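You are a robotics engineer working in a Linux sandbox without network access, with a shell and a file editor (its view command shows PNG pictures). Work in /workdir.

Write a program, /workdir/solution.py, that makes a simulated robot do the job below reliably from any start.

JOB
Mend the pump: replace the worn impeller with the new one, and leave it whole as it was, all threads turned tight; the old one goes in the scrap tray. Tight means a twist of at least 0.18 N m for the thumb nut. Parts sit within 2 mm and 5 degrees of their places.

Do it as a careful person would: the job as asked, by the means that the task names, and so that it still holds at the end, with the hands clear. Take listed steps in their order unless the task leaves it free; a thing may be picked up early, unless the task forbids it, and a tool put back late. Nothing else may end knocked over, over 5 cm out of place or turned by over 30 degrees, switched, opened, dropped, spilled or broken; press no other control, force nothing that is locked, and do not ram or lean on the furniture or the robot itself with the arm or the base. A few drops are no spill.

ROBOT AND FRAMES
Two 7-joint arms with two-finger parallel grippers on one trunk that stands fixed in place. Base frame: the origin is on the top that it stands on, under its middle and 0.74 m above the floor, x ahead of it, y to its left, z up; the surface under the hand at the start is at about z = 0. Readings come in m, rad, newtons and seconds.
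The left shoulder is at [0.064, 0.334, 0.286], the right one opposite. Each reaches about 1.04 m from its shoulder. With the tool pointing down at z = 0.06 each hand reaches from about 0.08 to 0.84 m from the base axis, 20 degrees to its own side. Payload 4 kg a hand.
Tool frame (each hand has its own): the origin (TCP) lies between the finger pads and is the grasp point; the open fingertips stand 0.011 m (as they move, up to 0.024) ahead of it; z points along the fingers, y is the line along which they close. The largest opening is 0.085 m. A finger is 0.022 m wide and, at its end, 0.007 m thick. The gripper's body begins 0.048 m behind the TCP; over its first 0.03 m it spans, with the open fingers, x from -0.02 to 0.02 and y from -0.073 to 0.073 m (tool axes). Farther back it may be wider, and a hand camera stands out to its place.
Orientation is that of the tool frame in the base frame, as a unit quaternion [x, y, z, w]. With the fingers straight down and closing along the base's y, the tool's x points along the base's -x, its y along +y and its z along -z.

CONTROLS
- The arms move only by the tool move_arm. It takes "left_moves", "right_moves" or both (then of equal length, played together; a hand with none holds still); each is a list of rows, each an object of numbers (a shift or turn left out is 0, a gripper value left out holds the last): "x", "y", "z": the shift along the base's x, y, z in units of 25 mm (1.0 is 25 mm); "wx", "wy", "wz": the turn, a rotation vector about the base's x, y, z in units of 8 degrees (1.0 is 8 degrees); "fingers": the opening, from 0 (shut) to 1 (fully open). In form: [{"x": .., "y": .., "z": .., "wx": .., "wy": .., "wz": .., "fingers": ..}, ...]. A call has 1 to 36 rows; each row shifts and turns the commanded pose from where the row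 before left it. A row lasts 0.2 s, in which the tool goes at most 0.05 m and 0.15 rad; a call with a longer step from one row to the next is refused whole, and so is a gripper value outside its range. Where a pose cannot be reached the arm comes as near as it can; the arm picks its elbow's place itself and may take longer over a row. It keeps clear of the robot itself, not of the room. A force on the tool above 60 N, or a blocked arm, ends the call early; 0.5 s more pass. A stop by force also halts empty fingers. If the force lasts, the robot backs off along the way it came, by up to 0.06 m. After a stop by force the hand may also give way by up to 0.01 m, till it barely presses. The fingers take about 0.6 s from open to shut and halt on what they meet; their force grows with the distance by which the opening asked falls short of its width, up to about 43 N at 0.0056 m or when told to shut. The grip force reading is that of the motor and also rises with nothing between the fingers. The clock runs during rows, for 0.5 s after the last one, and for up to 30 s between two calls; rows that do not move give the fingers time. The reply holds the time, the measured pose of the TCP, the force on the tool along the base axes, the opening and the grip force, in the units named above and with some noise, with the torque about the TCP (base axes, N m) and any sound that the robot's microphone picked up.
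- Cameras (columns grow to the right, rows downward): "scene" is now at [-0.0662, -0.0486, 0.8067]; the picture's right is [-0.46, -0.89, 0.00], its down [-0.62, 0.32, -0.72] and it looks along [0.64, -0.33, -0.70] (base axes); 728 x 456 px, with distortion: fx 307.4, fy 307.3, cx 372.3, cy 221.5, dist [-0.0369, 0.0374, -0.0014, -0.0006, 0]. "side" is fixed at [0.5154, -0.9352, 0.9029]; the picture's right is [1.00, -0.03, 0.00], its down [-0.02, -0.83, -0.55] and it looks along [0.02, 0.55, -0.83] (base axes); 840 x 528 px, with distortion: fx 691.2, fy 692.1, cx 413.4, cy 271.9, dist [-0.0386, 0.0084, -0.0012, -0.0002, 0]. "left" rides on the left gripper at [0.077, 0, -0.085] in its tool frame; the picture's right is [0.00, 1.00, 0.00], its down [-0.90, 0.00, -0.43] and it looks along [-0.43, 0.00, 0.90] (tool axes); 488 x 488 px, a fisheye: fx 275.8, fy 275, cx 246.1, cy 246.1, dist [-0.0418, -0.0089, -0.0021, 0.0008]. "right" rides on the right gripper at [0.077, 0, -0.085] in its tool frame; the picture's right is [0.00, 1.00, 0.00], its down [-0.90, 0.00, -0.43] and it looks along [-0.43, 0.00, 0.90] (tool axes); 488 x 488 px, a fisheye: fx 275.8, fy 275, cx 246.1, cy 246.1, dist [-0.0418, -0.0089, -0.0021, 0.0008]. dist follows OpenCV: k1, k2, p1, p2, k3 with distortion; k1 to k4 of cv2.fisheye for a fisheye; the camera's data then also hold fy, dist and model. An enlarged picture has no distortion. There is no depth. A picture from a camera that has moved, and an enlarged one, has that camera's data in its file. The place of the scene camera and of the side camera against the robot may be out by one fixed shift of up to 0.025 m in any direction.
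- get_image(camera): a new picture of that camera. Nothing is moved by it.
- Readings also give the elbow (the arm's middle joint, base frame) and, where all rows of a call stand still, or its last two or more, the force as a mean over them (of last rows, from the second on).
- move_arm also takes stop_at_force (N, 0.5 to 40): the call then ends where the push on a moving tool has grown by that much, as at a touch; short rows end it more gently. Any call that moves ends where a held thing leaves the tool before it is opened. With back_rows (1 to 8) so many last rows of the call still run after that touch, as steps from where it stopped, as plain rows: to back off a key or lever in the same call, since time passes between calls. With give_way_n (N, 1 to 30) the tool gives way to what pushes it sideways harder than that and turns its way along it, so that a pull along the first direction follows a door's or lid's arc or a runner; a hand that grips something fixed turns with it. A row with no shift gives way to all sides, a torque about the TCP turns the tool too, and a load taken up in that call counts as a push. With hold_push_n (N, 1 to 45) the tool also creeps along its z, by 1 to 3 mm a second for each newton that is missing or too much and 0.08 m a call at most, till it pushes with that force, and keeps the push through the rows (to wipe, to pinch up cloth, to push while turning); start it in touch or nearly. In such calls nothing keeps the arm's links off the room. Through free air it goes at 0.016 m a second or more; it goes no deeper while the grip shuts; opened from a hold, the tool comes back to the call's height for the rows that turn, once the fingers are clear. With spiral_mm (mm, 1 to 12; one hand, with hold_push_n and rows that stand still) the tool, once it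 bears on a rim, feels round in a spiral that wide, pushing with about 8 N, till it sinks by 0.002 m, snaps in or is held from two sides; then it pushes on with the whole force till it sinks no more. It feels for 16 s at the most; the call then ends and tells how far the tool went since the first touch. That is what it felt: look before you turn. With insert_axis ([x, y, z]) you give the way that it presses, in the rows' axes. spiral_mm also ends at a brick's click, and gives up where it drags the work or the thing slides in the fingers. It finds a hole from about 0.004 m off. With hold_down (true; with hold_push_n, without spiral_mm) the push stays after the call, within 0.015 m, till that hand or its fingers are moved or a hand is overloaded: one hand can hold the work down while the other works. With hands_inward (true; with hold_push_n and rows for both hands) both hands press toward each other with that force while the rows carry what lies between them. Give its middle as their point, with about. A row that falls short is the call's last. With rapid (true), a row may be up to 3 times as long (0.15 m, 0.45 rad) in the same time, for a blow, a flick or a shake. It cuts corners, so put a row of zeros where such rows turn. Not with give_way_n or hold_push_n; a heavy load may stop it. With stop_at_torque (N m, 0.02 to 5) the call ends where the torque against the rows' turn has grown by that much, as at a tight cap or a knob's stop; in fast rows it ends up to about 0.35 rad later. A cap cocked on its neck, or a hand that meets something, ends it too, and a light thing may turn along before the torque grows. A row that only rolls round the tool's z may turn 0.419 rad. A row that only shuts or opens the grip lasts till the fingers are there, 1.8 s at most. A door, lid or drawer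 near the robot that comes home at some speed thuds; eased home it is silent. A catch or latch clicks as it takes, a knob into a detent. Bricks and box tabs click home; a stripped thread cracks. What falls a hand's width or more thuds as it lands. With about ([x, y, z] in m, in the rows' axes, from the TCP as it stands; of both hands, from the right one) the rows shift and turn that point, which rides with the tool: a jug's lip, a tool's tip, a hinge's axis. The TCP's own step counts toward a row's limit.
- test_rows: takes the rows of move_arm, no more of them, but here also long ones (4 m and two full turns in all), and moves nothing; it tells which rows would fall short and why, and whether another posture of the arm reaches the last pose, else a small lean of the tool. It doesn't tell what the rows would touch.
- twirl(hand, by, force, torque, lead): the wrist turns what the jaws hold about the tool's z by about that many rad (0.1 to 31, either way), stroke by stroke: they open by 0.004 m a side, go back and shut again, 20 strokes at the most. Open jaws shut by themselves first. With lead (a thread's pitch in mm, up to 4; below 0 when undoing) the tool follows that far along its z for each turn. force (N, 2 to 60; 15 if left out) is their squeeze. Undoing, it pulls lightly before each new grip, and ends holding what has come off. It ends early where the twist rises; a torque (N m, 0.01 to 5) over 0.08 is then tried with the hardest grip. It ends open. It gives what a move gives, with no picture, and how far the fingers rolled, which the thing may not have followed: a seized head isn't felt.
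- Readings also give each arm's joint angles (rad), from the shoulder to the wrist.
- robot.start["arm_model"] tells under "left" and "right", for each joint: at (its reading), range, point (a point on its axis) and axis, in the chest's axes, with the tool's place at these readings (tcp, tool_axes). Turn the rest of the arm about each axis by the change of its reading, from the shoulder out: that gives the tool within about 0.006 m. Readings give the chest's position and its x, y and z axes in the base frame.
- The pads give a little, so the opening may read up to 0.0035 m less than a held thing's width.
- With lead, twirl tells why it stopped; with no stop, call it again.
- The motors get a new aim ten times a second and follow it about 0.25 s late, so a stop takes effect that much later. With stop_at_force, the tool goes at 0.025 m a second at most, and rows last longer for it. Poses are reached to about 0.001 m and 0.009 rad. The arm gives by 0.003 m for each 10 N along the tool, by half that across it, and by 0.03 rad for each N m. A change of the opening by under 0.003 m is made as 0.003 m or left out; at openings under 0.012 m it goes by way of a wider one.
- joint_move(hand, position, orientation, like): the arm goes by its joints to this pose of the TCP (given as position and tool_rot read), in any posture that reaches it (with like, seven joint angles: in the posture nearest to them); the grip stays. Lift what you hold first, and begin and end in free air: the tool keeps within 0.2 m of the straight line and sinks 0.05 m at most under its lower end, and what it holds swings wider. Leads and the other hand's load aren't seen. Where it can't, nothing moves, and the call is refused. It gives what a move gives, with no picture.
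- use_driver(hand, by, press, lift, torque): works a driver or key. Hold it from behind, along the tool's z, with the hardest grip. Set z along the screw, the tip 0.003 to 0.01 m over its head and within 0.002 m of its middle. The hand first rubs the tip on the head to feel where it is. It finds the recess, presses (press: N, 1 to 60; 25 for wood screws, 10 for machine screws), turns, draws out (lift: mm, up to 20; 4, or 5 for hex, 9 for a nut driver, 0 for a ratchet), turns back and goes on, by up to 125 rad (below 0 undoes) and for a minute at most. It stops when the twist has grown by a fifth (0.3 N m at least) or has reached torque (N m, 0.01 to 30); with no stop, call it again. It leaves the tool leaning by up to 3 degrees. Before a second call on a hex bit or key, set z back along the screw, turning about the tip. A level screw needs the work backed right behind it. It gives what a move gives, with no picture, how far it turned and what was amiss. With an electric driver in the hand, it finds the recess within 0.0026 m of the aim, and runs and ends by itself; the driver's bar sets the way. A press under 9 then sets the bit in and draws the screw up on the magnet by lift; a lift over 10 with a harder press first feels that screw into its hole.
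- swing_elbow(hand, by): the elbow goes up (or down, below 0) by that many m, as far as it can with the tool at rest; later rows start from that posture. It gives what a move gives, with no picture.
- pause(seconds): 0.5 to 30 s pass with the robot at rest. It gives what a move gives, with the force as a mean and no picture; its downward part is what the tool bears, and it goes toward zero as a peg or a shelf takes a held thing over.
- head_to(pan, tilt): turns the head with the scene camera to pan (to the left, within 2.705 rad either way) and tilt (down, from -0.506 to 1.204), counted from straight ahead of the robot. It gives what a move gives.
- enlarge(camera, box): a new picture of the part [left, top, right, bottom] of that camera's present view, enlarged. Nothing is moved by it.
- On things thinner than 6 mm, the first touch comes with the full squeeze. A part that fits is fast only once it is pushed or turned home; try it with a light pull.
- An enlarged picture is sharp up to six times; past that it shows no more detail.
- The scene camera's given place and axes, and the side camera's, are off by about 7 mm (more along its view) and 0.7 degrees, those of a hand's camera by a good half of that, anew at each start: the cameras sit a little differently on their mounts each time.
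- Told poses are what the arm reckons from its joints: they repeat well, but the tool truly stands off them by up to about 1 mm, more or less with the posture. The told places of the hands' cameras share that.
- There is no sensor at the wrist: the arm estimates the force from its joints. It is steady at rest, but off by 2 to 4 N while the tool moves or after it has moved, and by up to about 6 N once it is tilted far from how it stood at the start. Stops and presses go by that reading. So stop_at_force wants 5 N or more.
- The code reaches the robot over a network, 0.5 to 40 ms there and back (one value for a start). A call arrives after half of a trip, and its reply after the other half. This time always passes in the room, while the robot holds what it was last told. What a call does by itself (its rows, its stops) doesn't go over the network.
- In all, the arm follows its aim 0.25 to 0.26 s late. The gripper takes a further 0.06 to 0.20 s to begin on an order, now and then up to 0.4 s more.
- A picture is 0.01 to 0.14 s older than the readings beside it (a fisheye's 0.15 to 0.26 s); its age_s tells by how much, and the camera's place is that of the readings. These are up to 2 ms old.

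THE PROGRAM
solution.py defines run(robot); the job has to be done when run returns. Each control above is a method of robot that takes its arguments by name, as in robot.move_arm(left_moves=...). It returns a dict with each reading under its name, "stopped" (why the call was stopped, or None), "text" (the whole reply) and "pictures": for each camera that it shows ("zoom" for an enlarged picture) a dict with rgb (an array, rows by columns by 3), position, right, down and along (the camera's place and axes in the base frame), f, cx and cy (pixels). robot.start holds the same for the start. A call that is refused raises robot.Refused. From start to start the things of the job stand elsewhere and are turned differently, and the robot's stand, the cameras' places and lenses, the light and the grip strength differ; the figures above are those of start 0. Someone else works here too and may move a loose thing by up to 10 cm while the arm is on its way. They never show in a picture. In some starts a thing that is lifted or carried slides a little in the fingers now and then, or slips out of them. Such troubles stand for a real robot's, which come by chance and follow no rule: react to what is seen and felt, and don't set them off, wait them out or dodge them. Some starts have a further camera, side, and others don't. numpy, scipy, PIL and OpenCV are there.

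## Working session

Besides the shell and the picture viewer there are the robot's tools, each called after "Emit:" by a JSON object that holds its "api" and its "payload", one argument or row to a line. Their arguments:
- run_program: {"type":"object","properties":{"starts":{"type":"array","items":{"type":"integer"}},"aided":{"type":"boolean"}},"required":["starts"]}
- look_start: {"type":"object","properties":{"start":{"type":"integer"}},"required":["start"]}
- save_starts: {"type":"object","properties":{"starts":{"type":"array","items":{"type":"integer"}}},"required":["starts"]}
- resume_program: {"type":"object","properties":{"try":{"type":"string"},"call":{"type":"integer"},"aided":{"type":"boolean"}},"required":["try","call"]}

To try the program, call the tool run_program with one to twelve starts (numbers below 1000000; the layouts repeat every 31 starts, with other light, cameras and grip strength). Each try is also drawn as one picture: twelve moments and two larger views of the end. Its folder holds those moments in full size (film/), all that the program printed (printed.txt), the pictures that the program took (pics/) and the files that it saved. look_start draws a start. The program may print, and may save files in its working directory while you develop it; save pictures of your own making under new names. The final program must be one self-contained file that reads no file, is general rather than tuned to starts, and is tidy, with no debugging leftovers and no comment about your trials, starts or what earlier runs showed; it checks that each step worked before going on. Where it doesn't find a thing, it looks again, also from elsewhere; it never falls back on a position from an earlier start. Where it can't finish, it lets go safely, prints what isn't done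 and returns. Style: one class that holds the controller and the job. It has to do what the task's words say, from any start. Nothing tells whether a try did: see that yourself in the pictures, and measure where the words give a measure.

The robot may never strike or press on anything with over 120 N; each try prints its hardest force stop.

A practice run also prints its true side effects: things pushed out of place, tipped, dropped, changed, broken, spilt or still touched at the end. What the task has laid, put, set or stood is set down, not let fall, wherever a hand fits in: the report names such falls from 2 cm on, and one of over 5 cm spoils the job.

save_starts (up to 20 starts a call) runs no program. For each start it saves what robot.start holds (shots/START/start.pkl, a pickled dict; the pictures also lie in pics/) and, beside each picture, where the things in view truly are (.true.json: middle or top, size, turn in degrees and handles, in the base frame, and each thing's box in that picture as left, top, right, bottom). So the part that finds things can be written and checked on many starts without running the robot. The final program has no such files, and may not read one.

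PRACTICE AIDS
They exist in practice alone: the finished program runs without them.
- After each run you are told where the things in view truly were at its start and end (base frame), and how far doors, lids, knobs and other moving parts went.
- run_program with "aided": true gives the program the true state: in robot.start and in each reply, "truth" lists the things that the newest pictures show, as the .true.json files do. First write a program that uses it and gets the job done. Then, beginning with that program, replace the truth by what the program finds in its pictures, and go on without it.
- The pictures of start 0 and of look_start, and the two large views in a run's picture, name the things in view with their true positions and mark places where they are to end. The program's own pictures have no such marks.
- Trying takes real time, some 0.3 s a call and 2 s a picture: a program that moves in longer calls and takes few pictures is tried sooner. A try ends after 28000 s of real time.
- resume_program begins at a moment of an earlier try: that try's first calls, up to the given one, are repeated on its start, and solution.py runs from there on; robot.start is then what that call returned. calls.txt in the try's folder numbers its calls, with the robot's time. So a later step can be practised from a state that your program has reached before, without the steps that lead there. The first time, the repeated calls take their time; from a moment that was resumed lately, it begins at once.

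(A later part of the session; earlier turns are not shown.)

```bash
                return
            self.let_go()
            self.go(self.stroke_start(seat, 1, height))
            self.fingers(0)
            self.held = name
        self.let_go()
        raise RuntimeError(f"the {name} does not come off")

    def run_down(self, name, seat, height):
        """Turns a nut down from this height with a light grip, which rides over the lobes once it is snug."""
        for left in np.arange(height, -PITCH / 2 - 1e-6, -PITCH / 2)[:13]:
            self.go(self.stroke_start(seat, -1, left))
            self.fingers(0.022)
            self.log("light", left / MM)  # dev
            if self.opening() < 0.0232:
                self.log("GONE", name)  # dev
                raise InterruptedError(name)
            self.rise(-PITCH)
            self.roll(-np.pi)
            self.fingers(0.036)

    # ------------------------------------------------------------ the steps of the job

    def remove_nut(self, name):
        if self.seated(name):
            self.undo_nut(name)
            self.park()

    def remove_housing(self, name):
        if norm((self.place[name] - self.seat(name))[:2, 3]) < 0.13:
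            self.take(name, upright=False)
            self.park()

    def scrap(self, name):
        """Pulls the worn impeller off and sets it down in the tray."""
        for _ in range(6):
            if not self.held:
                self.take(name, upright=False)
            tray = self.place["tray"]
            nearest = np.clip(apply(inverse(tray), self.shoulder), [-0.022, -0.008, 0.004], [0.022, 0.008, 0.004])
            spot, room = apply(tray, nearest), self.room("tray")
            poses = [self.leaning(self.holding_at(spot, self.yaw + self.winding * angle), spot)
                     for angle in np.radians([0, 30, -30, 60, 90, 120, 150, 180])]
            target = max(poses, key=lambda pose: min(self.clearance(room, pose, self.hold_width), 0.02))
            self.travel(self.leaning(shifted(target, UP * 0.07)))
            if not self.sight("tray", tray):
                self.find("tray", tray[:3, 3])
                continue
            before = self.in_hand
            if not self.sight_held():
                self.park()
            elif (norm(apply(self.place["tray"], nearest) - spot) < 6 * MM
                  and norm(between(before, self.in_hand)[0]) < 5 * MM):
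                self.arrive(shifted(target, UP * 0.03))
                if self.touch_down(target, 0.01) > 0.014:
                    self.rise(0.05)
                    continue
                self.let_go()
                self.back_off(0.06)
                if not self.sight(name, settled(name, self.place[name], spot[2])):
                    self.find(name, spot)
                if self.floor_at(middle_of(name, self.place[name]))[1] is RED:
                    return
        raise RuntimeError(f"the {name} could not be laid in the tray")

    def fit_impeller(self, name):
        """Sets the new impeller on the shaft and presses it till it snaps home."""
        for _ in range(3):
            self.take(name)
            seat = self.bring_to_seat(0.014, MM, lambda seat: self.yaw)
            base, snapped = self.reading("ft_force")[2], False
            while not snapped and self.reading("ft_force")[2] - base < 48 and (self.tool() - self.aim)[2, 3] < 0.035:
                self.rise(-2 * MM)
                self.log("press")  # dev
                snapped = "snap" in self.state["text"]
            self.rise((self.tool() - self.aim)[2, 3] - 2 * MM)
            self.let_go()
            self.rise(0.045)
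            if not self.sight_seated(name, level(seat[:3, 3], yaw_of(self.place[name]))):
                raise InterruptedError(name)
            if self.above_seat(name) < (1.5 * MM if snapped else 0.3 * MM):
                return
            self.log("NOT HOME", name)  # dev
        raise RuntimeError(f"the {name} does not snap onto the shaft")

    def fit_housing(self, name):
        """Slides the housing down its two studs, with the outlet where it was."""
        for _ in range(3):
            self.take(name)
            seat = self.bring_to_seat(0.048, 0, lambda seat: yaw_of(seat) - yaw_of(frame(axes=DOWN) @ self.in_hand))
            self.rise(-5 * MM)
            self.rise(4 * MM)
            self.let_go()
            self.rise(0.045)
            if not self.sight(name, seat):
                self.find(name, seat[:3, 3])
            shift, turning = between(self.place[name], self.seat(name))
            if norm(shift[:2]) < 2.5 * MM and abs(shift[2]) < 2.5 * MM and norm(turning) < 0.06:
                self.place[name] = self.seat(name)
                return
            self.log("NOT HOME", name)  # dev
        raise RuntimeError(f"the {name} does not sit right")

    def fit_nut(self, name):
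        """Starts a nut on its stud and runs it down till it is snug."""
        for _ in range(3):
            if self.seated(name):
                seat = self.reach_for_nut(name, -1)
            else:
                self.take(name)
                seat = self.bring_to_seat(0.014, THREAD, lambda seat: heading(self.stroke_start(seat, -1, 0)))
                self.let_go()
            height = THREAD
            for _ in range(2):
                self.run_down(name, seat, height)
                height = self.sight_nut(name, seat)[0]
                if height < 1.5 * MM:
                    self.rise(0.04)
                    return
                self.log("HIGH", name)  # dev
            self.rise(0.04)
            self.remove_nut(name)
        raise RuntimeError(f"the {name} does not run down its thread")

    def tighten(self, name):
        """Turns a nut on with the hardest grip till it stays behind the fingers, which takes some 0.4 N m."""
        if not self.seated(name):
            self.fit_nut(name)
        seat = self.reach_for_nut(name, -1)
        for _ in range(12):
            self.go(self.stroke_start(seat, -1, 0), 0.005)
            lobes = self.sight_nut(name, seat)[1]
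            self.roll(-((heading(self.aim) - lobes) % LOBE))
            self.fingers(0)
            self.roll(-0.75 * LOBE, 0.05)
            self.fingers(0.036)
            followed = (lobes - self.sight_nut(name, seat)[1] + LOBE / 8) % LOBE - LOBE / 8
            self.log("followed", np.degrees(followed))  # dev
            if followed < LOBE / 2:
                self.rise(0.04)
                return
            if followed > 0.66 * LOBE:
                self.run_down(name, seat, -PITCH / 4)
        raise RuntimeError(f"the {name} does not get tight")

    # ------------------------------------------------------------ the job

    def persist(self, step, name):
        """Does a step, fetching the part again whenever it slips out of the fingers."""
        for _ in range(5):
            try:
                return step(name)
            except InterruptedError:
                self.recover(name)
        raise RuntimeError(f"the {name} keeps slipping out of the fingers")

    def withdraw(self):
        """Sets down what is still held and takes the hand clear."""
        with suppress(RuntimeError, InterruptedError, self.robot.Refused):
            if self.held:
                self.park()
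        with suppress(InterruptedError, self.robot.Refused):
            if self.held:
                self.touch_down(self.aim, self.aim[2, 3] - self.place["pump"][2, 3])
                self.let_go()
        with suppress(self.robot.Refused):
            self.rise(0.1)

    def work(self):
        steps = [*(("take off", self.remove_nut, nut) for nut in NUTS),
                 ("take off", self.remove_housing, "housing"),
                 ("scrap", self.scrap, "worn impeller"),
                 ("fit", self.fit_impeller, "new impeller"),
                 ("put back", self.fit_housing, "housing"),
                 *(("screw on", self.fit_nut, nut) for nut in NUTS),
                 *(("tighten", self.tighten, nut) for nut in NUTS)]
        try:
            del steps[:self.robot.restore(self)]  # dev
            if not self.place:  # dev
                self.survey()  # dev
            if False: pass  # dev
            SURVEY
            while steps:
                self.robot.keep(self, 10 - len(steps))  # dev
                self.persist(*steps[0][1:])
                del steps[0]
        except (RuntimeError, self.robot.Refused) as trouble:
            print(f"Stopped: {trouble}. Not done: " + ", ".join(f"{verb} the {name}" for verb, _, name in steps))
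            print(traceback.format_exc(), file=self.robot.out, flush=True)  # dev
        self.withdraw()


def run(robot):
    robot = Spy(robot)  # dev
    PumpRepair(robot).work()
    robot.save()  # dev
EOF
python3 - <<'EOF'
s=open('/workdir/src/d_job.py').read()
s=s.replace('''            if False: pass  # dev
            SURVEY
''','''            #final: self.survey()
''')
s=s.replace('''        self.camera = np.linalg.solve(frame(model["tcp"], np.transpose(model["tool_axes"])), np.eye(4))  # dev
''','')
open('/workdir/src/d_job.py','w').write(s)
s=open('/workdir/build.py').read()
s=s.replace("    out=re.sub(r'\\n\\n\\n+(    )'","    out=out.replace('#final: ','')\n    out=re.sub(r'\\n\\n\\n+(    )'")
open('/workdir/build.py','w').write(s)
s=open('/workdir/src/a_geom.py').read()
s=s.replace('from functools import','from contextlib import suppress\nfrom functools import')
s=s.replace('''def pointing_down(''','''def heading(tool):
    """The yaw of a tool that points more or less down."""
    return yaw_of(tool @ frame(axes=DOWN))


def pointing_down(''')
s=s.replace('''def swing(start, end):''','''def between(start, end):
    """The shift and the rotation vector that lead from one pose to another."""
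    return (end - start)[:3, 3], turn_of(end[:3, :3] @ start[:3, :3].T)


def row_of(shift, turning):
    """A row for move_arm from a shift in m and a rotation vector in rad."""
    return dict(zip(("x", "y", "z", "wx", "wy", "wz"), np.r_[shift / 0.025, turning / np.radians(8)].tolist()))


def swing(start, end):''')
s=s.replace('''def norm(vector):
    return float(np.linalg.norm(vector))
''','''def norm(vector):
    return float(np.linalg.norm(vector))


def best(results):
    """Of results that begin with their score, the one that scores highest."""
    return max(results, key=lambda result: result[0])
''')
s=s.replace("Returns the pose and the share of the outline that lies on an edge.","Returns the share of the outline that lies on an edge, and the pose.")
s=s.replace("            return prior, 0.0","            return 0.0, prior").replace("    return pose, share\n","    return share, pose\n")
s=s.replace('''    return np.vstack([np.linspace(*part["points"][part["ends"].T], 4).reshape(-1, 3) for part in solids])''','''    return np.vstack([np.linspace(*part["points"][part["ends"].T], 5).reshape(-1, 3) for part in solids])''')
open('/workdir/src/a_geom.py','w').write(s)
s=open('/workdir/src/c_spy.py').read()
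s=s.replace("def note(self, name, pic, solids, best, ground, others):","def note(self, name, pic, solids, best, ground, others):\n        if len(self.notes) > 150: return")
open('/workdir/src/c_spy.py','w').write(s)
EOF
python3 build.py final && python3 -m pyflakes solution.py; python3 build.py; grep -n "best" src/a_geom.py
```

```text
1425 lines
1542 lines
96:def best(results):
283:    """How far along its normal each outline point has to go to the best edge within `reach` px, and its weight."""
296:    best = np.where(peak, merit[:, 1:-1], 0).argmax(1) + 1
297:    rows = np.arange(len(best))
298:    low, mid, high = (strength[rows, best + i] for i in (-1, 0, 1))
299:    offset = span[1:-1][best] + np.clip(0.5 * (low - high) / (low - 2 * mid + high - 1e-6), -0.5, 0.5)
300:    weight = np.clip((contrast[rows, best] - 0.5) / 2.5, 0, 1) * peak.any(1) * np.where(expected, 1, 0.5)
410:    """Slides renderings of a body in its resting poses over a picture; returns (score, pose), best first."""
436:            best = np.unravel_index(score.argmax(), score.shape)
437:            found.append((float(score[best]), shifted(rest, spot + np.r_[np.array(best) - slide, 0] * cell)))
442:    """The best hit of each place."""
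python3.13: No module named pyflakes
```

```bash
cd /workdir; wc -l src/*; cat src/a_geom.py
```

```text
  447 src/a_geom.py
  179 src/b_parts.py
   57 src/c_spy.py
  859 src/d_job.py
 1542 total
from contextlib import suppress
from functools import lru_cache
from itertools import product

import cv2
import numpy as np
from scipy.spatial import ConvexHull
from scipy.spatial.transform import Rotation

MM = 0.001
CELL = 4 * MM
UP = np.array([0.0, 0.0, 1.0])
DOWN = np.diag([-1.0, 1.0, -1.0])


# ---------------------------------------------------------------- frames

def turn(vector):
    """The rotation matrix of a rotation vector."""
    return Rotation.from_rotvec(np.asarray(vector, float)).as_matrix()


def turn_of(matrix):
    """The rotation vector of a rotation matrix."""
    return Rotation.from_matrix(matrix).as_rotvec()


def frame(place=(0, 0, 0), axes=np.eye(3)):
    pose = np.eye(4)
    pose[:3, :3], pose[:3, 3] = axes, place
    return pose


def level(place, yaw=0.0):
    return frame(place, turn(UP * yaw))


def apply(pose, points):
    return np.asarray(points, float) @ pose[:3, :3].T + pose[:3, 3]


def inverse(pose):
    return frame(-pose[:3, :3].T @ pose[:3, 3], pose[:3, :3].T)


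def shifted(pose, by):
    return frame(pose[:3, 3] + by, pose[:3, :3])


def yaw_of(pose):
    return np.arctan2(pose[1, 0] - pose[0, 1], pose[0, 0] + pose[1, 1])


def heading(tool):
    """The yaw of a tool that points more or less down."""
    return yaw_of(tool @ frame(axes=DOWN))


def pointing_down(place, yaw, lean=0.0):
    """A tool pose; a positive lean raises the camera's side."""
    return frame(place, turn(UP * yaw) @ DOWN @ turn([0, lean, 0]))


def between(start, end):
    """The shift and the rotation vector that lead from one pose to another."""
    return (end - start)[:3, 3], turn_of(end[:3, :3] @ start[:3, :3].T)


def row_of(shift, turning):
    """A row for move_arm from a shift in m and a rotation vector in rad."""
    return dict(zip(("x", "y", "z", "wx", "wy", "wz"), np.r_[shift / 0.025, turning / np.radians(8)].tolist()))


def swing(start, end):
    """The shortest rotation that takes one direction to another."""
    axis = np.cross(start, end)
    return turn(unit(axis) * np.arctan2(norm(axis), start @ end))


def tilt_of(pose):
    return np.arccos(np.clip(pose[2, 2], -1, 1))


def wrap(angle):
    return (angle + np.pi) % (2 * np.pi) - np.pi


def unit(vectors):
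    return vectors / (np.linalg.norm(vectors, axis=-1, keepdims=True) + 1e-12)


def norm(vector):
    return float(np.linalg.norm(vector))


def best(results):
    """Of results that begin with their score, the one that scores highest."""
    return max(results, key=lambda result: result[0])


# ---------------------------------------------------------------- solids

def solid(points, colour, marks=True):
    """A convex solid from corner points in mm; `marks` tells whether its edges are fit to measure by."""
    points = np.asarray(points, float) * MM
    hull = ConvexHull(points)
    planes = hull.equations
    face, corner = np.indices(hull.neighbors.shape).reshape(2, -1)
    other = hull.neighbors.ravel()
    real = (face < other) & ((planes[face, :3] * planes[other, :3]).sum(1) < 0.99999)
    face, corner, other = face[real], corner[real], other[real]
    middle = (points.min(0) + points.max(0)) / 2
    return dict(points=points, colour=colour, marks=marks, middle=middle,
                radius=np.linalg.norm(points - middle, axis=1).max(),
                planes=np.unique(planes.round(7), axis=0),
                ends=np.c_[hull.simplices[face, (corner + 1) % 3], hull.simplices[face, (corner + 2) % 3]],
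                sides=np.stack([planes[face, :3], planes[other, :3]], 1))


def block(x, y, z):
    return np.array([(i, j, k) for i in x for j in y for k in z], float)


def drum(*rings, at=(0, 0), sides=40):
    """Corner points of a round body given as (radius, height) rings."""
    angle = np.arange(sides) * 2 * np.pi / sides
    grow = 2 / (1 + np.cos(np.pi / sides))
    return np.vstack([np.c_[at[0] + r * grow * np.cos(angle), at[1] + r * grow * np.sin(angle), np.full(sides, z)]
                      for r, z in rings])


def spun(points, degrees):
    return points @ turn(UP * np.radians(degrees)).T


def cast(origin, rays, bodies):
    """For each ray the distance, colour, normal and body index of the first of (solids, pose) that it meets."""
    depth = np.full(len(rays), np.inf)
    colour, normal = np.zeros((2, len(rays), 3))
    owner = np.full(len(rays), -1)
    for index, (solids, pose) in enumerate(bodies):
        start, ways = apply(inverse(pose), origin), rays @ pose[:3, :3]
        for part in solids:
            to = part["middle"] - start
            near = np.flatnonzero(to @ to - (ways @ to) ** 2 < part["radius"] ** 2)
            if not len(near):
                continue
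            rate = ways[near] @ part["planes"][:, :3].T
            reach = -(part["planes"][:, :3] @ start + part["planes"][:, 3]) / np.where(rate == 0, 1e-12, rate)
            entries = np.where(rate < 0, reach, -np.inf)
            entry = entries.max(1)
            hit = (entry > 0) & (entry < np.where(rate >= 0, reach, np.inf).min(1)) & (entry < depth[near])
            near = near[hit]
            depth[near], colour[near], owner[near] = entry[hit], part["colour"], index
            normal[near] = part["planes"][entries[hit].argmax(1), :3] @ pose[:3, :3].T
    return depth, colour, normal, owner


def distance(points, bodies):
    """For each point a lower bound of its distance from the bodies (below 0 inside)."""
    gap = np.full(len(points), np.inf)
    for solids, pose in bodies:
        local = apply(inverse(pose), points)
        for part in solids:
            gap = np.minimum(gap, (local @ part["planes"][:, :3].T + part["planes"][:, 3]).max(1))
    return gap


def joined(bodies):
    """The solids of several (solids, pose) as one body."""
    return [solid(apply(pose, part["points"]) / MM, part["colour"], part["marks"])
            for solids, pose in bodies for part in solids]


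def corners(solids):
    return np.vstack([part["points"] for part in solids])


def skin(solids):
    """Points along all edges of a body."""
    return np.vstack([np.linspace(*part["points"][part["ends"].T], 5).reshape(-1, 3) for part in solids])


# ---------------------------------------------------------------- pictures

def picture(data, mount=np.eye(4), own=(), light=1.0):
    """A camera's picture, evened out for the light, with its corrected pose and the robot's own bodies in view."""
    axes = Rotation.from_matrix(np.array([data["right"], data["down"], data["along"]], float).T).as_matrix()
    told = frame(data["position"], axes)
    return dict(rgb=(data["rgb"] / light).astype(np.float32), told=told, pose=told @ mount, own=list(own),
                focal=np.array([data["f"], data.get("fy", data["f"])]), centre=np.array([data["cx"], data["cy"]]),
                dist=np.array(data.get("dist", np.zeros(5)), float), fisheye=data.get("model") == "fisheye")


def project(pic, points):
    local = apply(inverse(pic["pose"]), np.reshape(points, (-1, 3)))
    k = pic["dist"]
    if pic["fisheye"]:
        radius = np.hypot(local[:, 0], local[:, 1]) + 1e-12
        angle = np.arctan2(radius, local[:, 2])
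        bent = angle * np.polyval([*k[3::-1], 1], np.minimum(angle, 1.5) ** 2)
        flat = local[:, :2] * (bent / radius)[:, None]
    else:
        flat = np.clip(local[:, :2] / np.maximum(local[:, 2:], 1e-6), -9, 9)
        x, y = flat.T
        rr = x * x + y * y
        flat = (flat * np.polyval([k[4], k[1], k[0], 1], np.minimum(rr, 3))[:, None]
                + np.c_[2 * k[2] * x * y + k[3] * (rr + 2 * x * x), 2 * k[3] * x * y + k[2] * (rr + 2 * y * y)])
    return flat * pic["focal"] + pic["centre"]


def rays_of(pic, pixels):
    flat = (np.reshape(pixels, (-1, 2)) - pic["centre"]) / pic["focal"]
    if pic["fisheye"]:
        bent = np.linalg.norm(flat, axis=1) + 1e-12
        angle = bent
        for _ in range(8):
            angle = bent / np.polyval([*pic["dist"][3::-1], 1], np.minimum(angle, 1.5) ** 2)
        local = np.c_[flat * (np.sin(angle) / bent)[:, None], np.cos(angle)]
    else:
        flat = cv2.undistortPoints(flat[:, None], np.eye(3), pic["dist"])[:, 0]
        local = unit(np.c_[flat, np.ones(len(flat))])
    return local @ pic["pose"][:3, :3].T


def inside(pic, pixels, margin=2):
    height, width = pic["rgb"].shape[:2]
    within = ((pixels >= margin) & (pixels <= [width - 1 - margin, height - 1 - margin])).all(-1)
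    if pic["fisheye"]:
        within &= np.linalg.norm(pixels - pic["centre"], axis=-1) < 0.56 * width - margin
    return within


def sample(image, pixels):
    pixels = np.asarray(pixels, np.float32)
    return cv2.remap(image, pixels[..., 0], pixels[..., 1], cv2.INTER_LINEAR, borderMode=cv2.BORDER_REPLICATE)


def pixel_size(pic, point):
    return norm(point - pic["pose"][:3, 3]) / pic["focal"][0]


# ---------------------------------------------------------------- fitting a model's edges to pictures

def outline(pic, solids, pose, others, ground):
    """Points on the edges that a body shows in a picture, with their normals and the colour step across them."""
    eye = pic["pose"][:3, 3]
    local_eye = apply(inverse(pose), eye)
    size = pixel_size(pic, apply(pose, solids[0]["middle"]))
    points, ways = [], []
    for part in solids:
        if not part["marks"]:
            continue
        a, b = part["points"][part["ends"].T]
        facing = (part["sides"] * (local_eye - a)[:, None]).sum(2) > 0
        crease = (part["sides"][:, 0] * part["sides"][:, 1]).sum(1) < 0.8
        shown = np.flatnonzero((facing[:, 0] != facing[:, 1]) | (facing.all(1) & crease))
        counts = np.ceil(np.linalg.norm(b - a, axis=1)[shown] / (5 * size)).astype(int)
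        edge = np.repeat(shown, counts)
        share = (np.arange(len(edge)) - np.repeat(np.cumsum(counts) - counts, counts) + 0.5) / np.repeat(counts, counts)
        points.append(a[edge] + share[:, None] * (b - a)[edge])
        ways.append(unit(b - a)[edge])
    points, ways = apply(pose, np.vstack(points)), np.vstack(ways) @ pose[:3, :3].T
    pixels = project(pic, points)
    along = project(pic, points + ways * size) - pixels
    keep = inside(pic, pixels, 4) & (np.linalg.norm(along, axis=1) > 0.15)
    bodies = [(solids, pose), *others, *pic["own"]]
    depth = cast(eye, unit(points - eye), bodies)[0]
    keep &= depth > np.linalg.norm(points - eye, axis=1) - 0.25 * MM
    points, pixels, across = points[keep], pixels[keep], unit(along[keep]) @ [[0, 1], [-1, 0]]
    if not len(points):
        return points, pixels, across, np.zeros((0, 3))
    near, far = (cast(eye, rays_of(pic, pixels + side * across), bodies) for side in (-1.2, 1.2))
    for hit in (near, far):
        hit[1][hit[3] < 0] = ground
    step = np.log(far[1] + 15) - np.log(near[1] + 15)
    jump = np.abs(np.minimum(near[0], 9) - np.minimum(far[0], 9)) > 4 * MM + 6 * size
    keep = (np.linalg.norm(step, axis=1) > 0.1) | ((near[2] * far[2]).sum(1) < 0.8) | jump
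    return points[keep], pixels[keep], across[keep], step[keep]


def edge_offsets(pic, pixels, across, step, reach):
    """How far along its normal each outline point has to go to the best edge within `reach` px, and its weight."""
    span = np.arange(-int(reach) - 2, int(reach) + 3)
    line = pixels[:, None] + span[None, :, None] * across[:, None]
    along = across @ [[0, 1], [-1, 0]]
    profile = sum(sample(pic["rgb"], line + side * along[:, None]) for side in (-2, -1, 0, 1, 2)) / 5
    slope = profile[:, 2:] - profile[:, :-2]
    strength = np.linalg.norm(slope, axis=2)
    contrast = strength / np.sqrt(profile[:, 1:-1].mean(2) + 12)
    expected = np.linalg.norm(step, axis=1) > 0.25
    agree = (unit(slope) * unit(step)[:, None]).sum(2)
    merit = np.sqrt(contrast) * np.where(expected[:, None], np.clip(0.75 + agree, 0.3, 1), 1)
    merit *= np.exp(-0.7 * (span[1:-1] / reach) ** 2)
    peak = (strength[:, 1:-1] >= strength[:, :-2]) & (strength[:, 1:-1] > strength[:, 2:])
    best = np.where(peak, merit[:, 1:-1], 0).argmax(1) + 1
    rows = np.arange(len(best))
    low, mid, high = (strength[rows, best + i] for i in (-1, 0, 1))
    offset = span[1:-1][best] + np.clip(0.5 * (low - high) / (low - 2 * mid + high - 1e-6), -0.5, 0.5)
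    weight = np.clip((contrast[rows, best] - 0.5) / 2.5, 0, 1) * peak.any(1) * np.where(expected, 1, 0.5)
    return offset, weight


def fit(solids, pose, pics, sigma, ground, others=(), reach=4 * MM, axes=np.eye(3), mount=None):
    """Fits a body's pose to its edges in the pictures.

    sigma: how far the pose may be off, along and about `axes`. With `mount`, the camera's mount is
    fitted as well, in place. Returns the share of the outline that lies on an edge, and the pose.
    """
    prior, moved = pose, np.zeros(12)
    spread = np.r_[sigma, [4 * MM] * 3, [0.008] * 3] if mount is not None else np.r_[sigma, [1e-9] * 6]
    share = 0.0
    for shrink in (1, 1, 0.6, 0.4, 0.25, 0.15, 0.1, 0):
        rows, gaps, weights, widths, sure = [], [], [], [], []
        for pic in pics:
            points, pixels, across, step = outline(pic, solids, pose, others, ground)
            if len(points) < 8:
                continue
            size = pixel_size(pic, points.mean(0))
            width = max(3.0, reach * shrink / size)
            offset, weight = edge_offsets(pic, pixels, across, step, width)
            pull = np.stack([((project(pic, points + d) - pixels) * across).sum(1) for d in np.eye(3) * 1e-5], 1) / 1e-5
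            seen, local_pull = apply(inverse(pic["pose"]), points), pull @ pic["pose"][:3, :3]
            rows.append(np.c_[pull @ axes, np.cross(points - pose[:3, 3], pull) @ axes,
                              -local_pull, -np.cross(seen, local_pull)])
            gaps.append(offset)
            weights.append(weight)
            widths.append(np.full(len(offset), width))
            sure.append((np.abs(offset) < max(1.2, 0.45 * MM / size)) & (weight > 0.04))
        if not rows:
            return 0.0, prior
        rows, gaps, weights, widths, sure = (np.concatenate(x) for x in (rows, gaps, weights, widths, sure))
        share = sure.sum() / max(len(sure), 25)
        change = np.zeros(12)
        for soft in (1.0, 0.6, 0.4, 0.3, 0.25):
            trust = weights / (1 + ((gaps - rows @ change) / (soft * widths)) ** 2) ** 2 / (0.5 * widths) ** 2
            scaled = rows * spread
            change = spread * np.linalg.solve(scaled.T @ (scaled * trust[:, None]) + np.eye(12),
                                              scaled.T @ (gaps * trust) - moved / spread)
        moved += change
        pose = frame(pose[:3, 3] + axes @ change[:3], turn(axes @ change[3:6]) @ pose[:3, :3])
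        if mount is not None:
            mount[:] = mount @ frame(change[6:9], turn(change[9:]))
            for pic in pics:
                pic["pose"] = pic["told"] @ mount
    return share, pose


# ---------------------------------------------------------------- searching a picture for a model

def tones(rgb):
    """Brightness and two hue values, on a scale on which a change of the light is a small shift."""
    values = (np.log(rgb + 15) @ [[0.2, 1, -0.5], [0.2, 0, 1], [0.2, -1, -0.5]]).astype(np.float32)
    return cv2.GaussianBlur(values, (0, 0), 0.7) if values.ndim == 3 else values


def likeness(solids, pose, pic, ground, others=()):
    """From -1 to 1: how far the body's upper faces show its own colours rather than those of what is behind it."""
    eye, box = pic["pose"][:3, 3], project(pic, apply(pose, corners(solids)))
    pixels = np.dstack(np.meshgrid(*np.linspace(box.min(0), box.max(0), 50).T)).reshape(-1, 2)
    pixels = pixels[inside(pic, pixels)]
    if len(pixels) < 100:
        return 0.0
    rays = rays_of(pic, pixels)
    front, back = cast(eye, rays, [(solids, pose)]), cast(eye, rays, [*others, *pic["own"]])
    back[1][back[3] < 0] = ground
    seen = tones(sample(pic["rgb"], pixels[None])[0])
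    errors = [(((seen - tones(hit[1]) + [0.1, 0, 0]) / [0.25, 0.08, 0.08]) ** 2).sum(1) for hit in (front, back)]
    votes = np.clip((np.minimum(errors[1], 25) - errors[0]) / 2, -1, 1) * (front[0] < back[0]) * (front[2][:, 2] > 0.4)
    return votes.sum() / max(np.abs(votes).sum(), 50)


def grid(middle, cell, count):
    """A level square of (2 * count + 1)^2 points; the first index runs along x."""
    x, y = np.mgrid[-count:count + 1, -count:count + 1] * cell
    return middle + np.dstack([x, y, 0 * x])


def colours_at(pic, points, others):
    """The picture's colours at a grid of points, and where these are in view and not hidden by known bodies."""
    eye, flat = pic["pose"][:3, 3], points.reshape(-1, 3)
    pixels = project(pic, flat)
    shown = inside(pic, pixels) & (cast(eye, unit(flat - eye), [*others, *pic["own"]])[3] < 0)
    return sample(pic["rgb"], pixels.reshape(*points.shape[:2], 2)), shown.reshape(points.shape[:2])


def heights_of(bodies, points):
    """The height of the bodies' upper surface at a grid of points; nan beside them."""
    eye = points.mean((0, 1)) + 50 * UP
    rays = unit(points.reshape(-1, 3) - eye)
    depth = cast(eye, rays, bodies)[0]
    return np.where(np.isfinite(depth), eye[2] + rays[:, 2] * depth, np.nan).reshape(points.shape[:2])


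def gaps_to(taken):
    """For each cell of a map, its distance from the nearest taken cell."""
    return cv2.distanceTransform((~taken).astype(np.uint8), cv2.DIST_L2, 5) * CELL


def light_on(pic, solids, pose):
    """How much brighter than its model a body shows in a picture, for red, green and blue."""
    eye, points = pic["pose"][:3, 3], grid(pose[:3, 3], 0.004, 40)
    seen, shown = colours_at(pic, points, [])
    _, colour, normal, _ = cast(eye, unit(points[shown] - eye), [(solids, pose)])
    lit = (normal[:, 2] > 0.7) & (colour.mean(1) > 100)
    return np.median(seen[shown][lit] / colour[lit], 0)


def search(solids, rests, pic, middle, radius, ground, others=()):
    """Slides renderings of a body in its resting poses over a picture; returns (score, pose), best first."""
    eye, points = pic["pose"][:3, 3], np.vstack([apply(rest, corners(solids)) for rest in rests])
    extent = np.linalg.norm(points[:, :2], axis=1).max()
    cell, stride = extent / 13, max(0.05, 0.4 * extent)
    half, slide = 20, int(stride / cell) + 1
    backdrop, found = (120, 120, 120) if ground is None else ground, []
    for spot in grid(np.r_[middle[:2], 0], 2 * stride, int(radius / stride / 2 + 0.5)).reshape(-1, 3):
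        centre = spot + UP * (points[:, 2].min() + points[:, 2].max()) / 2
        if norm((spot - middle)[:2]) > radius + stride:
            continue
        patch, shown = colours_at(pic, grid(centre, cell, half + slide), others)
        if shown[half:-half, half:-half].mean() < 0.05:
            continue
        patch[~shown] = backdrop
        patch, rays = tones(patch), unit(grid(centre, cell, half).reshape(-1, 3) - eye)
        for rest in rests:
            _, colour, normal, owner = cast(eye, rays, [(solids, shifted(rest, spot))])
            colour *= 0.75 + 0.25 * normal[:, 2:]
            mask = (owner == 0).reshape(2 * half + 1, -1).astype(np.float32)
            colour[owner < 0] = backdrop
            if ground is not None:
                mask = cv2.dilate(mask, cv2.getStructuringElement(cv2.MORPH_ELLIPSE, (9, 9)))
            model = tones(colour.reshape(*mask.shape, 3))
            brighter = cv2.matchTemplate(patch[..., 0].copy(), mask, cv2.TM_CCORR) - (model[..., 0] * mask).sum()
            error = cv2.matchTemplate(patch, model, cv2.TM_SQDIFF, mask=mask) - 0.9 * brighter ** 2 / mask.sum()
            score = 1 - error / (model[mask > 0].var(0).sum() * mask.sum())
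            best = np.unravel_index(score.argmax(), score.shape)
            found.append((float(score[best]), shifted(rest, spot + np.r_[np.array(best) - slide, 0] * cell)))
    return sorted(found, key=lambda hit: -hit[0])


def apart(hits, gap):
    """The best hit of each place."""
    kept = []
    for score, pose in hits:
        if all(norm((pose - other)[:2, 3]) > gap for _, other in kept):
            kept.append((score, pose))
    return kept
```

```bash
cd /workdir; cat src/b_parts.py; cat src/c_spy.py; cat build.py
```

```text
# ---------------------------------------------------------------- the things of the job (mm)
# The pump's frame has its origin on the table under the shaft, x along the board and y along the outlet.

WOOD, BLACK, GREY, RED = (143, 117, 81), (43, 41, 39), (133, 132, 130), (144, 45, 34)
CREAM, BROWN, STEEL, HOLE = (169, 165, 152), (112, 72, 38), (150, 148, 145), (22, 22, 22)
BRASS = (190, 140, 25)
STUDS = ((-50, -14), (50, -14))


def pump_solids():
    parts = [solid(block((-85, 85), (-55, 55), (0, 16)), WOOD),
             solid(block((-21, 21), (-51, -20), (19, 51)), (168, 157, 118)),
             solid(block((-32, 32), (-22, 22), (16, 50)), (60, 57, 54), marks=False),
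             solid(drum((34, 66), (34, 72)), BLACK),
             solid(drum((30, 72), (30, 75)), RED),
             solid(drum((26, 74), (26, 75.05)), HOLE),
             solid(drum((25, 74), (25, 79)), BLACK, marks=False),
             solid(drum((6, 78), (6, 80), sides=20), STEEL),
             solid(drum((2.5, 78), (2.5, 93.2), (1.7, 94), sides=16), STEEL)]
    for x, y in STUDS:
        parts += [solid(block((0.64 * x, 0.98 * x), (-30, 30), (16, 49)), WOOD),
                  solid(block((0, x), (y - 7, y + 7), (66, 72)), BLACK),
                  solid(drum((7.5, 66), (7.5, 75), at=(x, y), sides=20), BLACK),
                  solid(drum((3, 74), (3, 122), (2, 123), at=(x, y), sides=16), STEEL)]
    return parts


def housing_solids():
    parts = [solid(drum((29.1, 0), (29.1, 34)), GREY),
             solid(drum((14, 30), (14, 64)), GREY),
             solid(drum((15, 56), (15, 60)), GREY),
             solid(drum((11.5, 60), (11.5, 64.05)), HOLE),
             solid(drum((26, -0.05), (26, 4)), (95, 95, 95)),
             solid(drum((10.5, 20), (10.5, 61), at=(0, -17), sides=24) @ turn([-np.pi / 2, 0, 0]).T, GREY)]
    for x, y in STUDS:
        parts += [solid(drum((7.5, 0), (7.5, 34), at=(x, y), sides=24), GREY),
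                  solid(drum((3.5, -0.05), (3.5, 34.05), at=(x, y), sides=16), HOLE),
                  solid(spun(block((0.5 * x, 0.94 * x), (-1.5, 1.5), (4, 33.9)), -0.3 * x), GREY)]
    return parts


def nut_solids():
    ridge = np.vstack([spun(block((-r, r), (0,), (3, 14)), angle) for r, angle in ((12.1, -15), (13, 0), (12.1, 15))])
    return ([solid(spun(ridge, angle), BLACK) for angle in range(0, 180, 30)]
            + [solid(drum((8, 0), (8, 3.5), sides=24), BRASS), solid(drum((3.2, -0.05), (3.2, 14.05), sides=12), HOLE)])


def impeller_solids(colour):
    return ([solid(drum((20, 0), (20, 3)), colour), solid(drum((7, 1), (7, 25), sides=24), colour)]
            + [solid(spun(block((-20, 20), (-1.2, 1.2), (1, 14.4)), angle), colour) for angle in (0, 90)])


def tray_solids():
    parts = [solid(block((-57, 57), (-42, 42), (0, 4)), RED, marks=False)]
    for thick, angle in product((0.1, 3), (0, 180)):
        parts += [solid(spun(wall, angle), RED, marks=thick < 1) for wall in
                  (block((-56, 56), (44.5 - thick, 44.5), (0, 25)), block((59.5 - thick, 59.5), (-41, 41), (0, 25)))]
    return parts


def finger_reach(width):
    """How far the fingertips stand ahead of the TCP at this opening."""
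    return 0.024 - 0.013 * (width / 0.085) ** 2


@lru_cache
def gripper_solids(width):
    """The gripper with its camera and wrist, in the tool frame."""
    half, tip = width / 2 / MM, finger_reach(width) / MM
    pad = block((-11.3, 11.3), (half, half + 7.8), (tip - 38, tip + 0.3))
    link = np.vstack([block((-8, 8), (half + 5, half + 11), (tip - 12,)),
                      block((-15, 15), (half + 1, half + 30), (tip - 48,)),
                      block((-15, 15), (40, 58 + 0.35 * half), (-80,))])
    knuckle = np.vstack([block((-20, 20), (half + 1, half + 14), (tip - 41,)), block((-20, 20), (5, 20), (-80,))])
    shapes = [spun(shape, angle) for shape in (pad, link, knuckle) for angle in (0, 180)]
    shapes += [np.vstack([block((-20, 20), (-38, 38), (-48,)), drum((40, -110), (48, -300), sides=12)]),
               block((40, 105), (-22, 22), (-125, -89)), block((-65, 85), (-45, 45), (-185, -130))]
    return [solid(shape, BLACK, marks=False) for shape in shapes]


@lru_cache
def gripper_points(width):
    """Points along the gripper's edges and all over the side of it that faces ahead, in the tool frame."""
    points = grid(np.zeros(3), 5 * MM, 22)
    points[..., 2] = heights_of([(gripper_solids(width), np.eye(4))], points)
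    return np.vstack([points[np.isfinite(points[..., 2])], skin(gripper_solids(width))])


def resting(solids, tilt, side, yaws):
    """The poses of a body that lies on the table, tilted by so many degrees with that side of it on top."""
    up = spun(turn([0, np.radians(tilt), 0]) @ UP, side)
    axes = swing(up, UP) if tilt < 180 else DOWN
    points = corners(solids) @ axes.T
    middle = axes @ UP * corners(solids)[:, 2].max() / 2
    return [level((0, 0, 0), yaw) @ frame(-np.r_[middle[:2], points[:, 2].min()], axes) for yaw in np.radians(yaws)]


def part(solids, yaws, seat=(0, 0, 0), grip=0, holds=((0, 0, 0),), spins=(0,), tipped=()):
    """What is known of a thing.

    yaws: those to search for; seat: its place on the pump; grip: the TCP's height over its foot;
    holds: its round stretches (from, to, width), the usual one first; spins: turns about its axis that a
    fit starts from; tipped: (tilt, side) of the ways in which it may lie after a fall.
    """
    points = corners(solids)
    return dict(solids=solids, seat=level(np.array(seat) * MM), grip=grip * MM, holds=np.array(holds) * MM,
                width=holds[0][2] * MM, spins=np.radians(spins), upright=resting(solids, 0, 0, yaws),
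                tipped=[pose for tilt, side in tipped
                        for pose in resting(solids, tilt, side, range(0, 360, 20) if tilt < 180 else yaws)],
                radius=np.linalg.norm(points[:, :2], axis=1).max(), height=points[:, 2].max())


NUTS = ("first nut", "second nut")
PARTS = {"pump": part(pump_solids(), range(0, 360, 20)),
         "tray": part(tray_solids(), range(0, 180, 15)),
         "housing": part(housing_solids(), range(0, 360, 15), (0, 0, 75), 60, ((38, 64, 28), (2, 32, 58)),
                         tipped=((128, -39), (128, -141), (90, -33), (90, -147), (90, 90), (117, 90), (145, 30),
                                 (145, 150), (180, 0))),
         **{name: part(impeller_solids(colour), (0,), (0, 0, 80), 39.5, ((15, 25, 14), (0, 3, 40)), (0, 30, 60),
                       tipped=((127, 45), (90, 0), (180, 0)))
            for name, colour in (("worn impeller", BROWN), ("new impeller", CREAM))},
         **{name: part(nut_solids(), (0,), (*stud, 109), 24.8, ((3, 14, 25.5),), (0, 10, 20),
                       tipped=((90, 15), (180, 0)))
            for name, stud in zip(NUTS, STUDS)}}
WHOLE = joined([(PARTS[name]["solids"], PARTS[name]["seat"] @ level((0, 0, 0), np.radians(15) * (name in NUTS)))
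                for name in ("pump", "housing", *NUTS)])
FLOORS = (("pump", (85 * MM, 55 * MM), 16 * MM, WOOD), ("tray", (57 * MM, 42 * MM), 4 * MM, RED))
PITCH = 1 * MM
THREAD = 6 * MM
LOBE = np.radians(30)
LEANS = np.radians(np.arange(-36, 55, 9))


def middle_of(name, pose):
    return apply(pose, UP * PARTS[name]["height"] / 2)


def righting(axis):
    """The tool's lean that brings a held thing with this axis (in the tool frame) nearest to upright, and the rest."""
    angle = np.arctan2(axis[0], -axis[2])
    lean = np.clip(angle, LEANS[0], LEANS[-1])
    return lean, abs(angle - lean)


def leaning_grasps(name, pose):
    """Ways to grip a thing however it lies, as (tool pose, width).

    First come those that hold well and from which the thing can be set down nearest to upright.
    """
    kind, axis = PARTS[name], pose[:3, 2]
    points = apply(pose, corners(kind["solids"]))
    yaws = np.arctan2(axis[1], axis[0]) + np.arange(0, 6.2, np.pi if abs(axis[2]) < 0.96 else np.pi / 6)
    offsets = np.array(list(product(range(-12, 13), (0,), range(0, 14)))) * MM
    found = []
    for (low, high, width), yaw, lean in product(kind["holds"], yaws, LEANS):
        axes = pointing_down((0, 0, 0), yaw, lean)[:3, :3]
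        lean_after, rest = righting(axis @ axes)
        up_after = axes @ pointing_down((0, 0, 0), 0, lean_after)[2, :3]
        line, across = apply(pose, np.outer(np.linspace(low, high, 9), UP)), np.cross(axis, axes[:, 1]) * 3 * MM
        tips = line[4] + offsets @ axes.T
        touched = (np.vstack([line - across, line + across]) - tips[:, None]) @ axes
        covered = ((np.abs(touched[..., 0]) < 10.5 * MM) & (touched[..., 2] < -0.5 * MM)).mean(1)
        free, free_after = (tips @ up - 11 * MM * abs(np.sin(tilt)) - (points @ up).min()
                            for up, tilt in ((UP, lean), (up_after, lean_after)))
        merit = (covered + 20 * np.minimum(offsets[:, 2], 7 * MM) - 10 * np.abs(offsets[:, 0])
                 + 150 * np.minimum(free_after - MM / 2, 0) - 3 * max(rest, 0.3) - 0.3 * (abs(lean) + abs(lean_after)))
        usable = np.flatnonzero((covered > 0.35) & (free > MM) & (free_after > -3 * MM))
        found += [(merit[i], frame(tips[i] - axes[:, 2] * finger_reach(width), axes), width)
                  for i in usable[np.argsort(-merit[usable])][:24:6]]
    return [(grasp, width) for _, grasp, width in sorted(found, key=lambda option: -option[0])]


def settled(name, pose, floor):
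    """The pose in which a thing comes to rest that is let go like this, just above a floor."""
    if tilt_of(pose) < 0.8:
        return frame(np.r_[middle_of(name, pose)[:2], floor], swing(pose[:3, 2], UP) @ pose[:3, :3])
    return shifted(pose, UP * (floor - apply(pose, corners(PARTS[name]["solids"]))[:, 2].min()))


import sys, traceback, pickle, json, os
np.set_printoptions(suppress=True, linewidth=250)


class Spy:
    def __init__(self, robot):
        self.r, self.count, self.notes, self.start, self.Refused = robot, 0, [], robot.start, robot.Refused
        self.trace, self.out, self.hand, self.events = open("trace.txt", "w"), open("log.txt", "w"), "right", []

    def __getattr__(self, name):
        def call(**k):
            self.count += 1
            s = getattr(self.r, name)(**k)
            if "t" in s:
                h = self.hand
                rows = k.get(h + "_moves", [])
                print(self.count, name, len(rows), {a: round(b, 2) for a, b in rows[0].items() if abs(b) > .005 or a == "fingers"} if rows else "", "t", s["t"], s[h + "_position"], "F", s[h + "_ft_force"], "T", s[h + "_wrist_torque"], "w", s[h + "_gripper_width"], "gf", s[h + "_finger_force"], "q", s[h + "_joint angles"], [x for x in s["text"].split("\n") if x.startswith("heard")], (s["stopped"] or "")[:90], file=self.trace, flush=True)
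            return s
        return call

    def note(self, name, pic, solids, best, ground, others):
        if len(self.notes) > 150: return
        im = (255 * np.clip(pic["rgb"][:, :, ::-1] / 255, 0, 1) ** .75).astype(np.uint8).copy()
        _, px, _, step = outline(pic, solids, best[0], others, ground)
        for q, st in zip(px, step):
            cv2.circle(im, tuple(np.round(q * 8).astype(int).tolist()), 8, (0, 255, 0) if norm(st) > .25 else (255, 0, 255), -1, cv2.LINE_AA, 3)
        cv2.putText(im, f"{name} {best[1]:.2f}", (5, 478), 0, .7, (0, 255, 255), 2)
        cv2.imwrite(f"f{self.count:04d}.jpg", im)
        self.notes.append(dict(n=self.count, name=name, pic=dict(pic, rgb=pic["rgb"].astype(np.float16)), solids=solids, best=best, ground=ground, others=others))

    def map(self, job):
        im = np.zeros((*job.free.shape, 3), np.uint8)
        im[job.free] = (0, 160, 0); im[job.foreign] = (0, 0, 200)
        im[np.isfinite(heights_of(job.bodies(), job.cells))] = (255, 255, 255)
        cv2.imwrite("map.png", cv2.resize(im[::-1, ::-1], None, fx=2, fy=2, interpolation=0))

    def truth(self, name):
        pass

    def keep(self, job, index):
        job.rest()
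        print("=== STEP", index, "call", self.count, file=self.out)
        pickle.dump((index, self.count, {k: v for k, v in job.__dict__.items() if k != "robot"}), open(f"state{index}.pkl", "wb"))

    def restore(self, job):
        if self.start.get("t", 1) == 0:
            return 0
        index, self.count, saved = pickle.load(open(open("/workdir/resume.txt").read().strip(), "rb"))
        job.__dict__.update(saved)
        self.hand = job.hand
        return index

    def save(self):
        pickle.dump(self.notes, open("notes.pkl", "wb"))
        print("; ".join(self.events))
import sys,glob,re
final='final' in sys.argv
out=''
for f in sorted(glob.glob('/workdir/src/*.py')):
    if final and 'spy' in f: continue
    out+=open(f).read()
if final:
    out=''.join(l for l in out.splitlines(True) if not l.rstrip().endswith('# dev'))
    out=out.replace('#final: ','')
    out=re.sub(r'\n\n\n+(    )',r'\n\n\1',out)
open('/workdir/solution.py','w').write(out)
compile(out,'solution.py','exec'); print(len(out.splitlines()),'lines')
```

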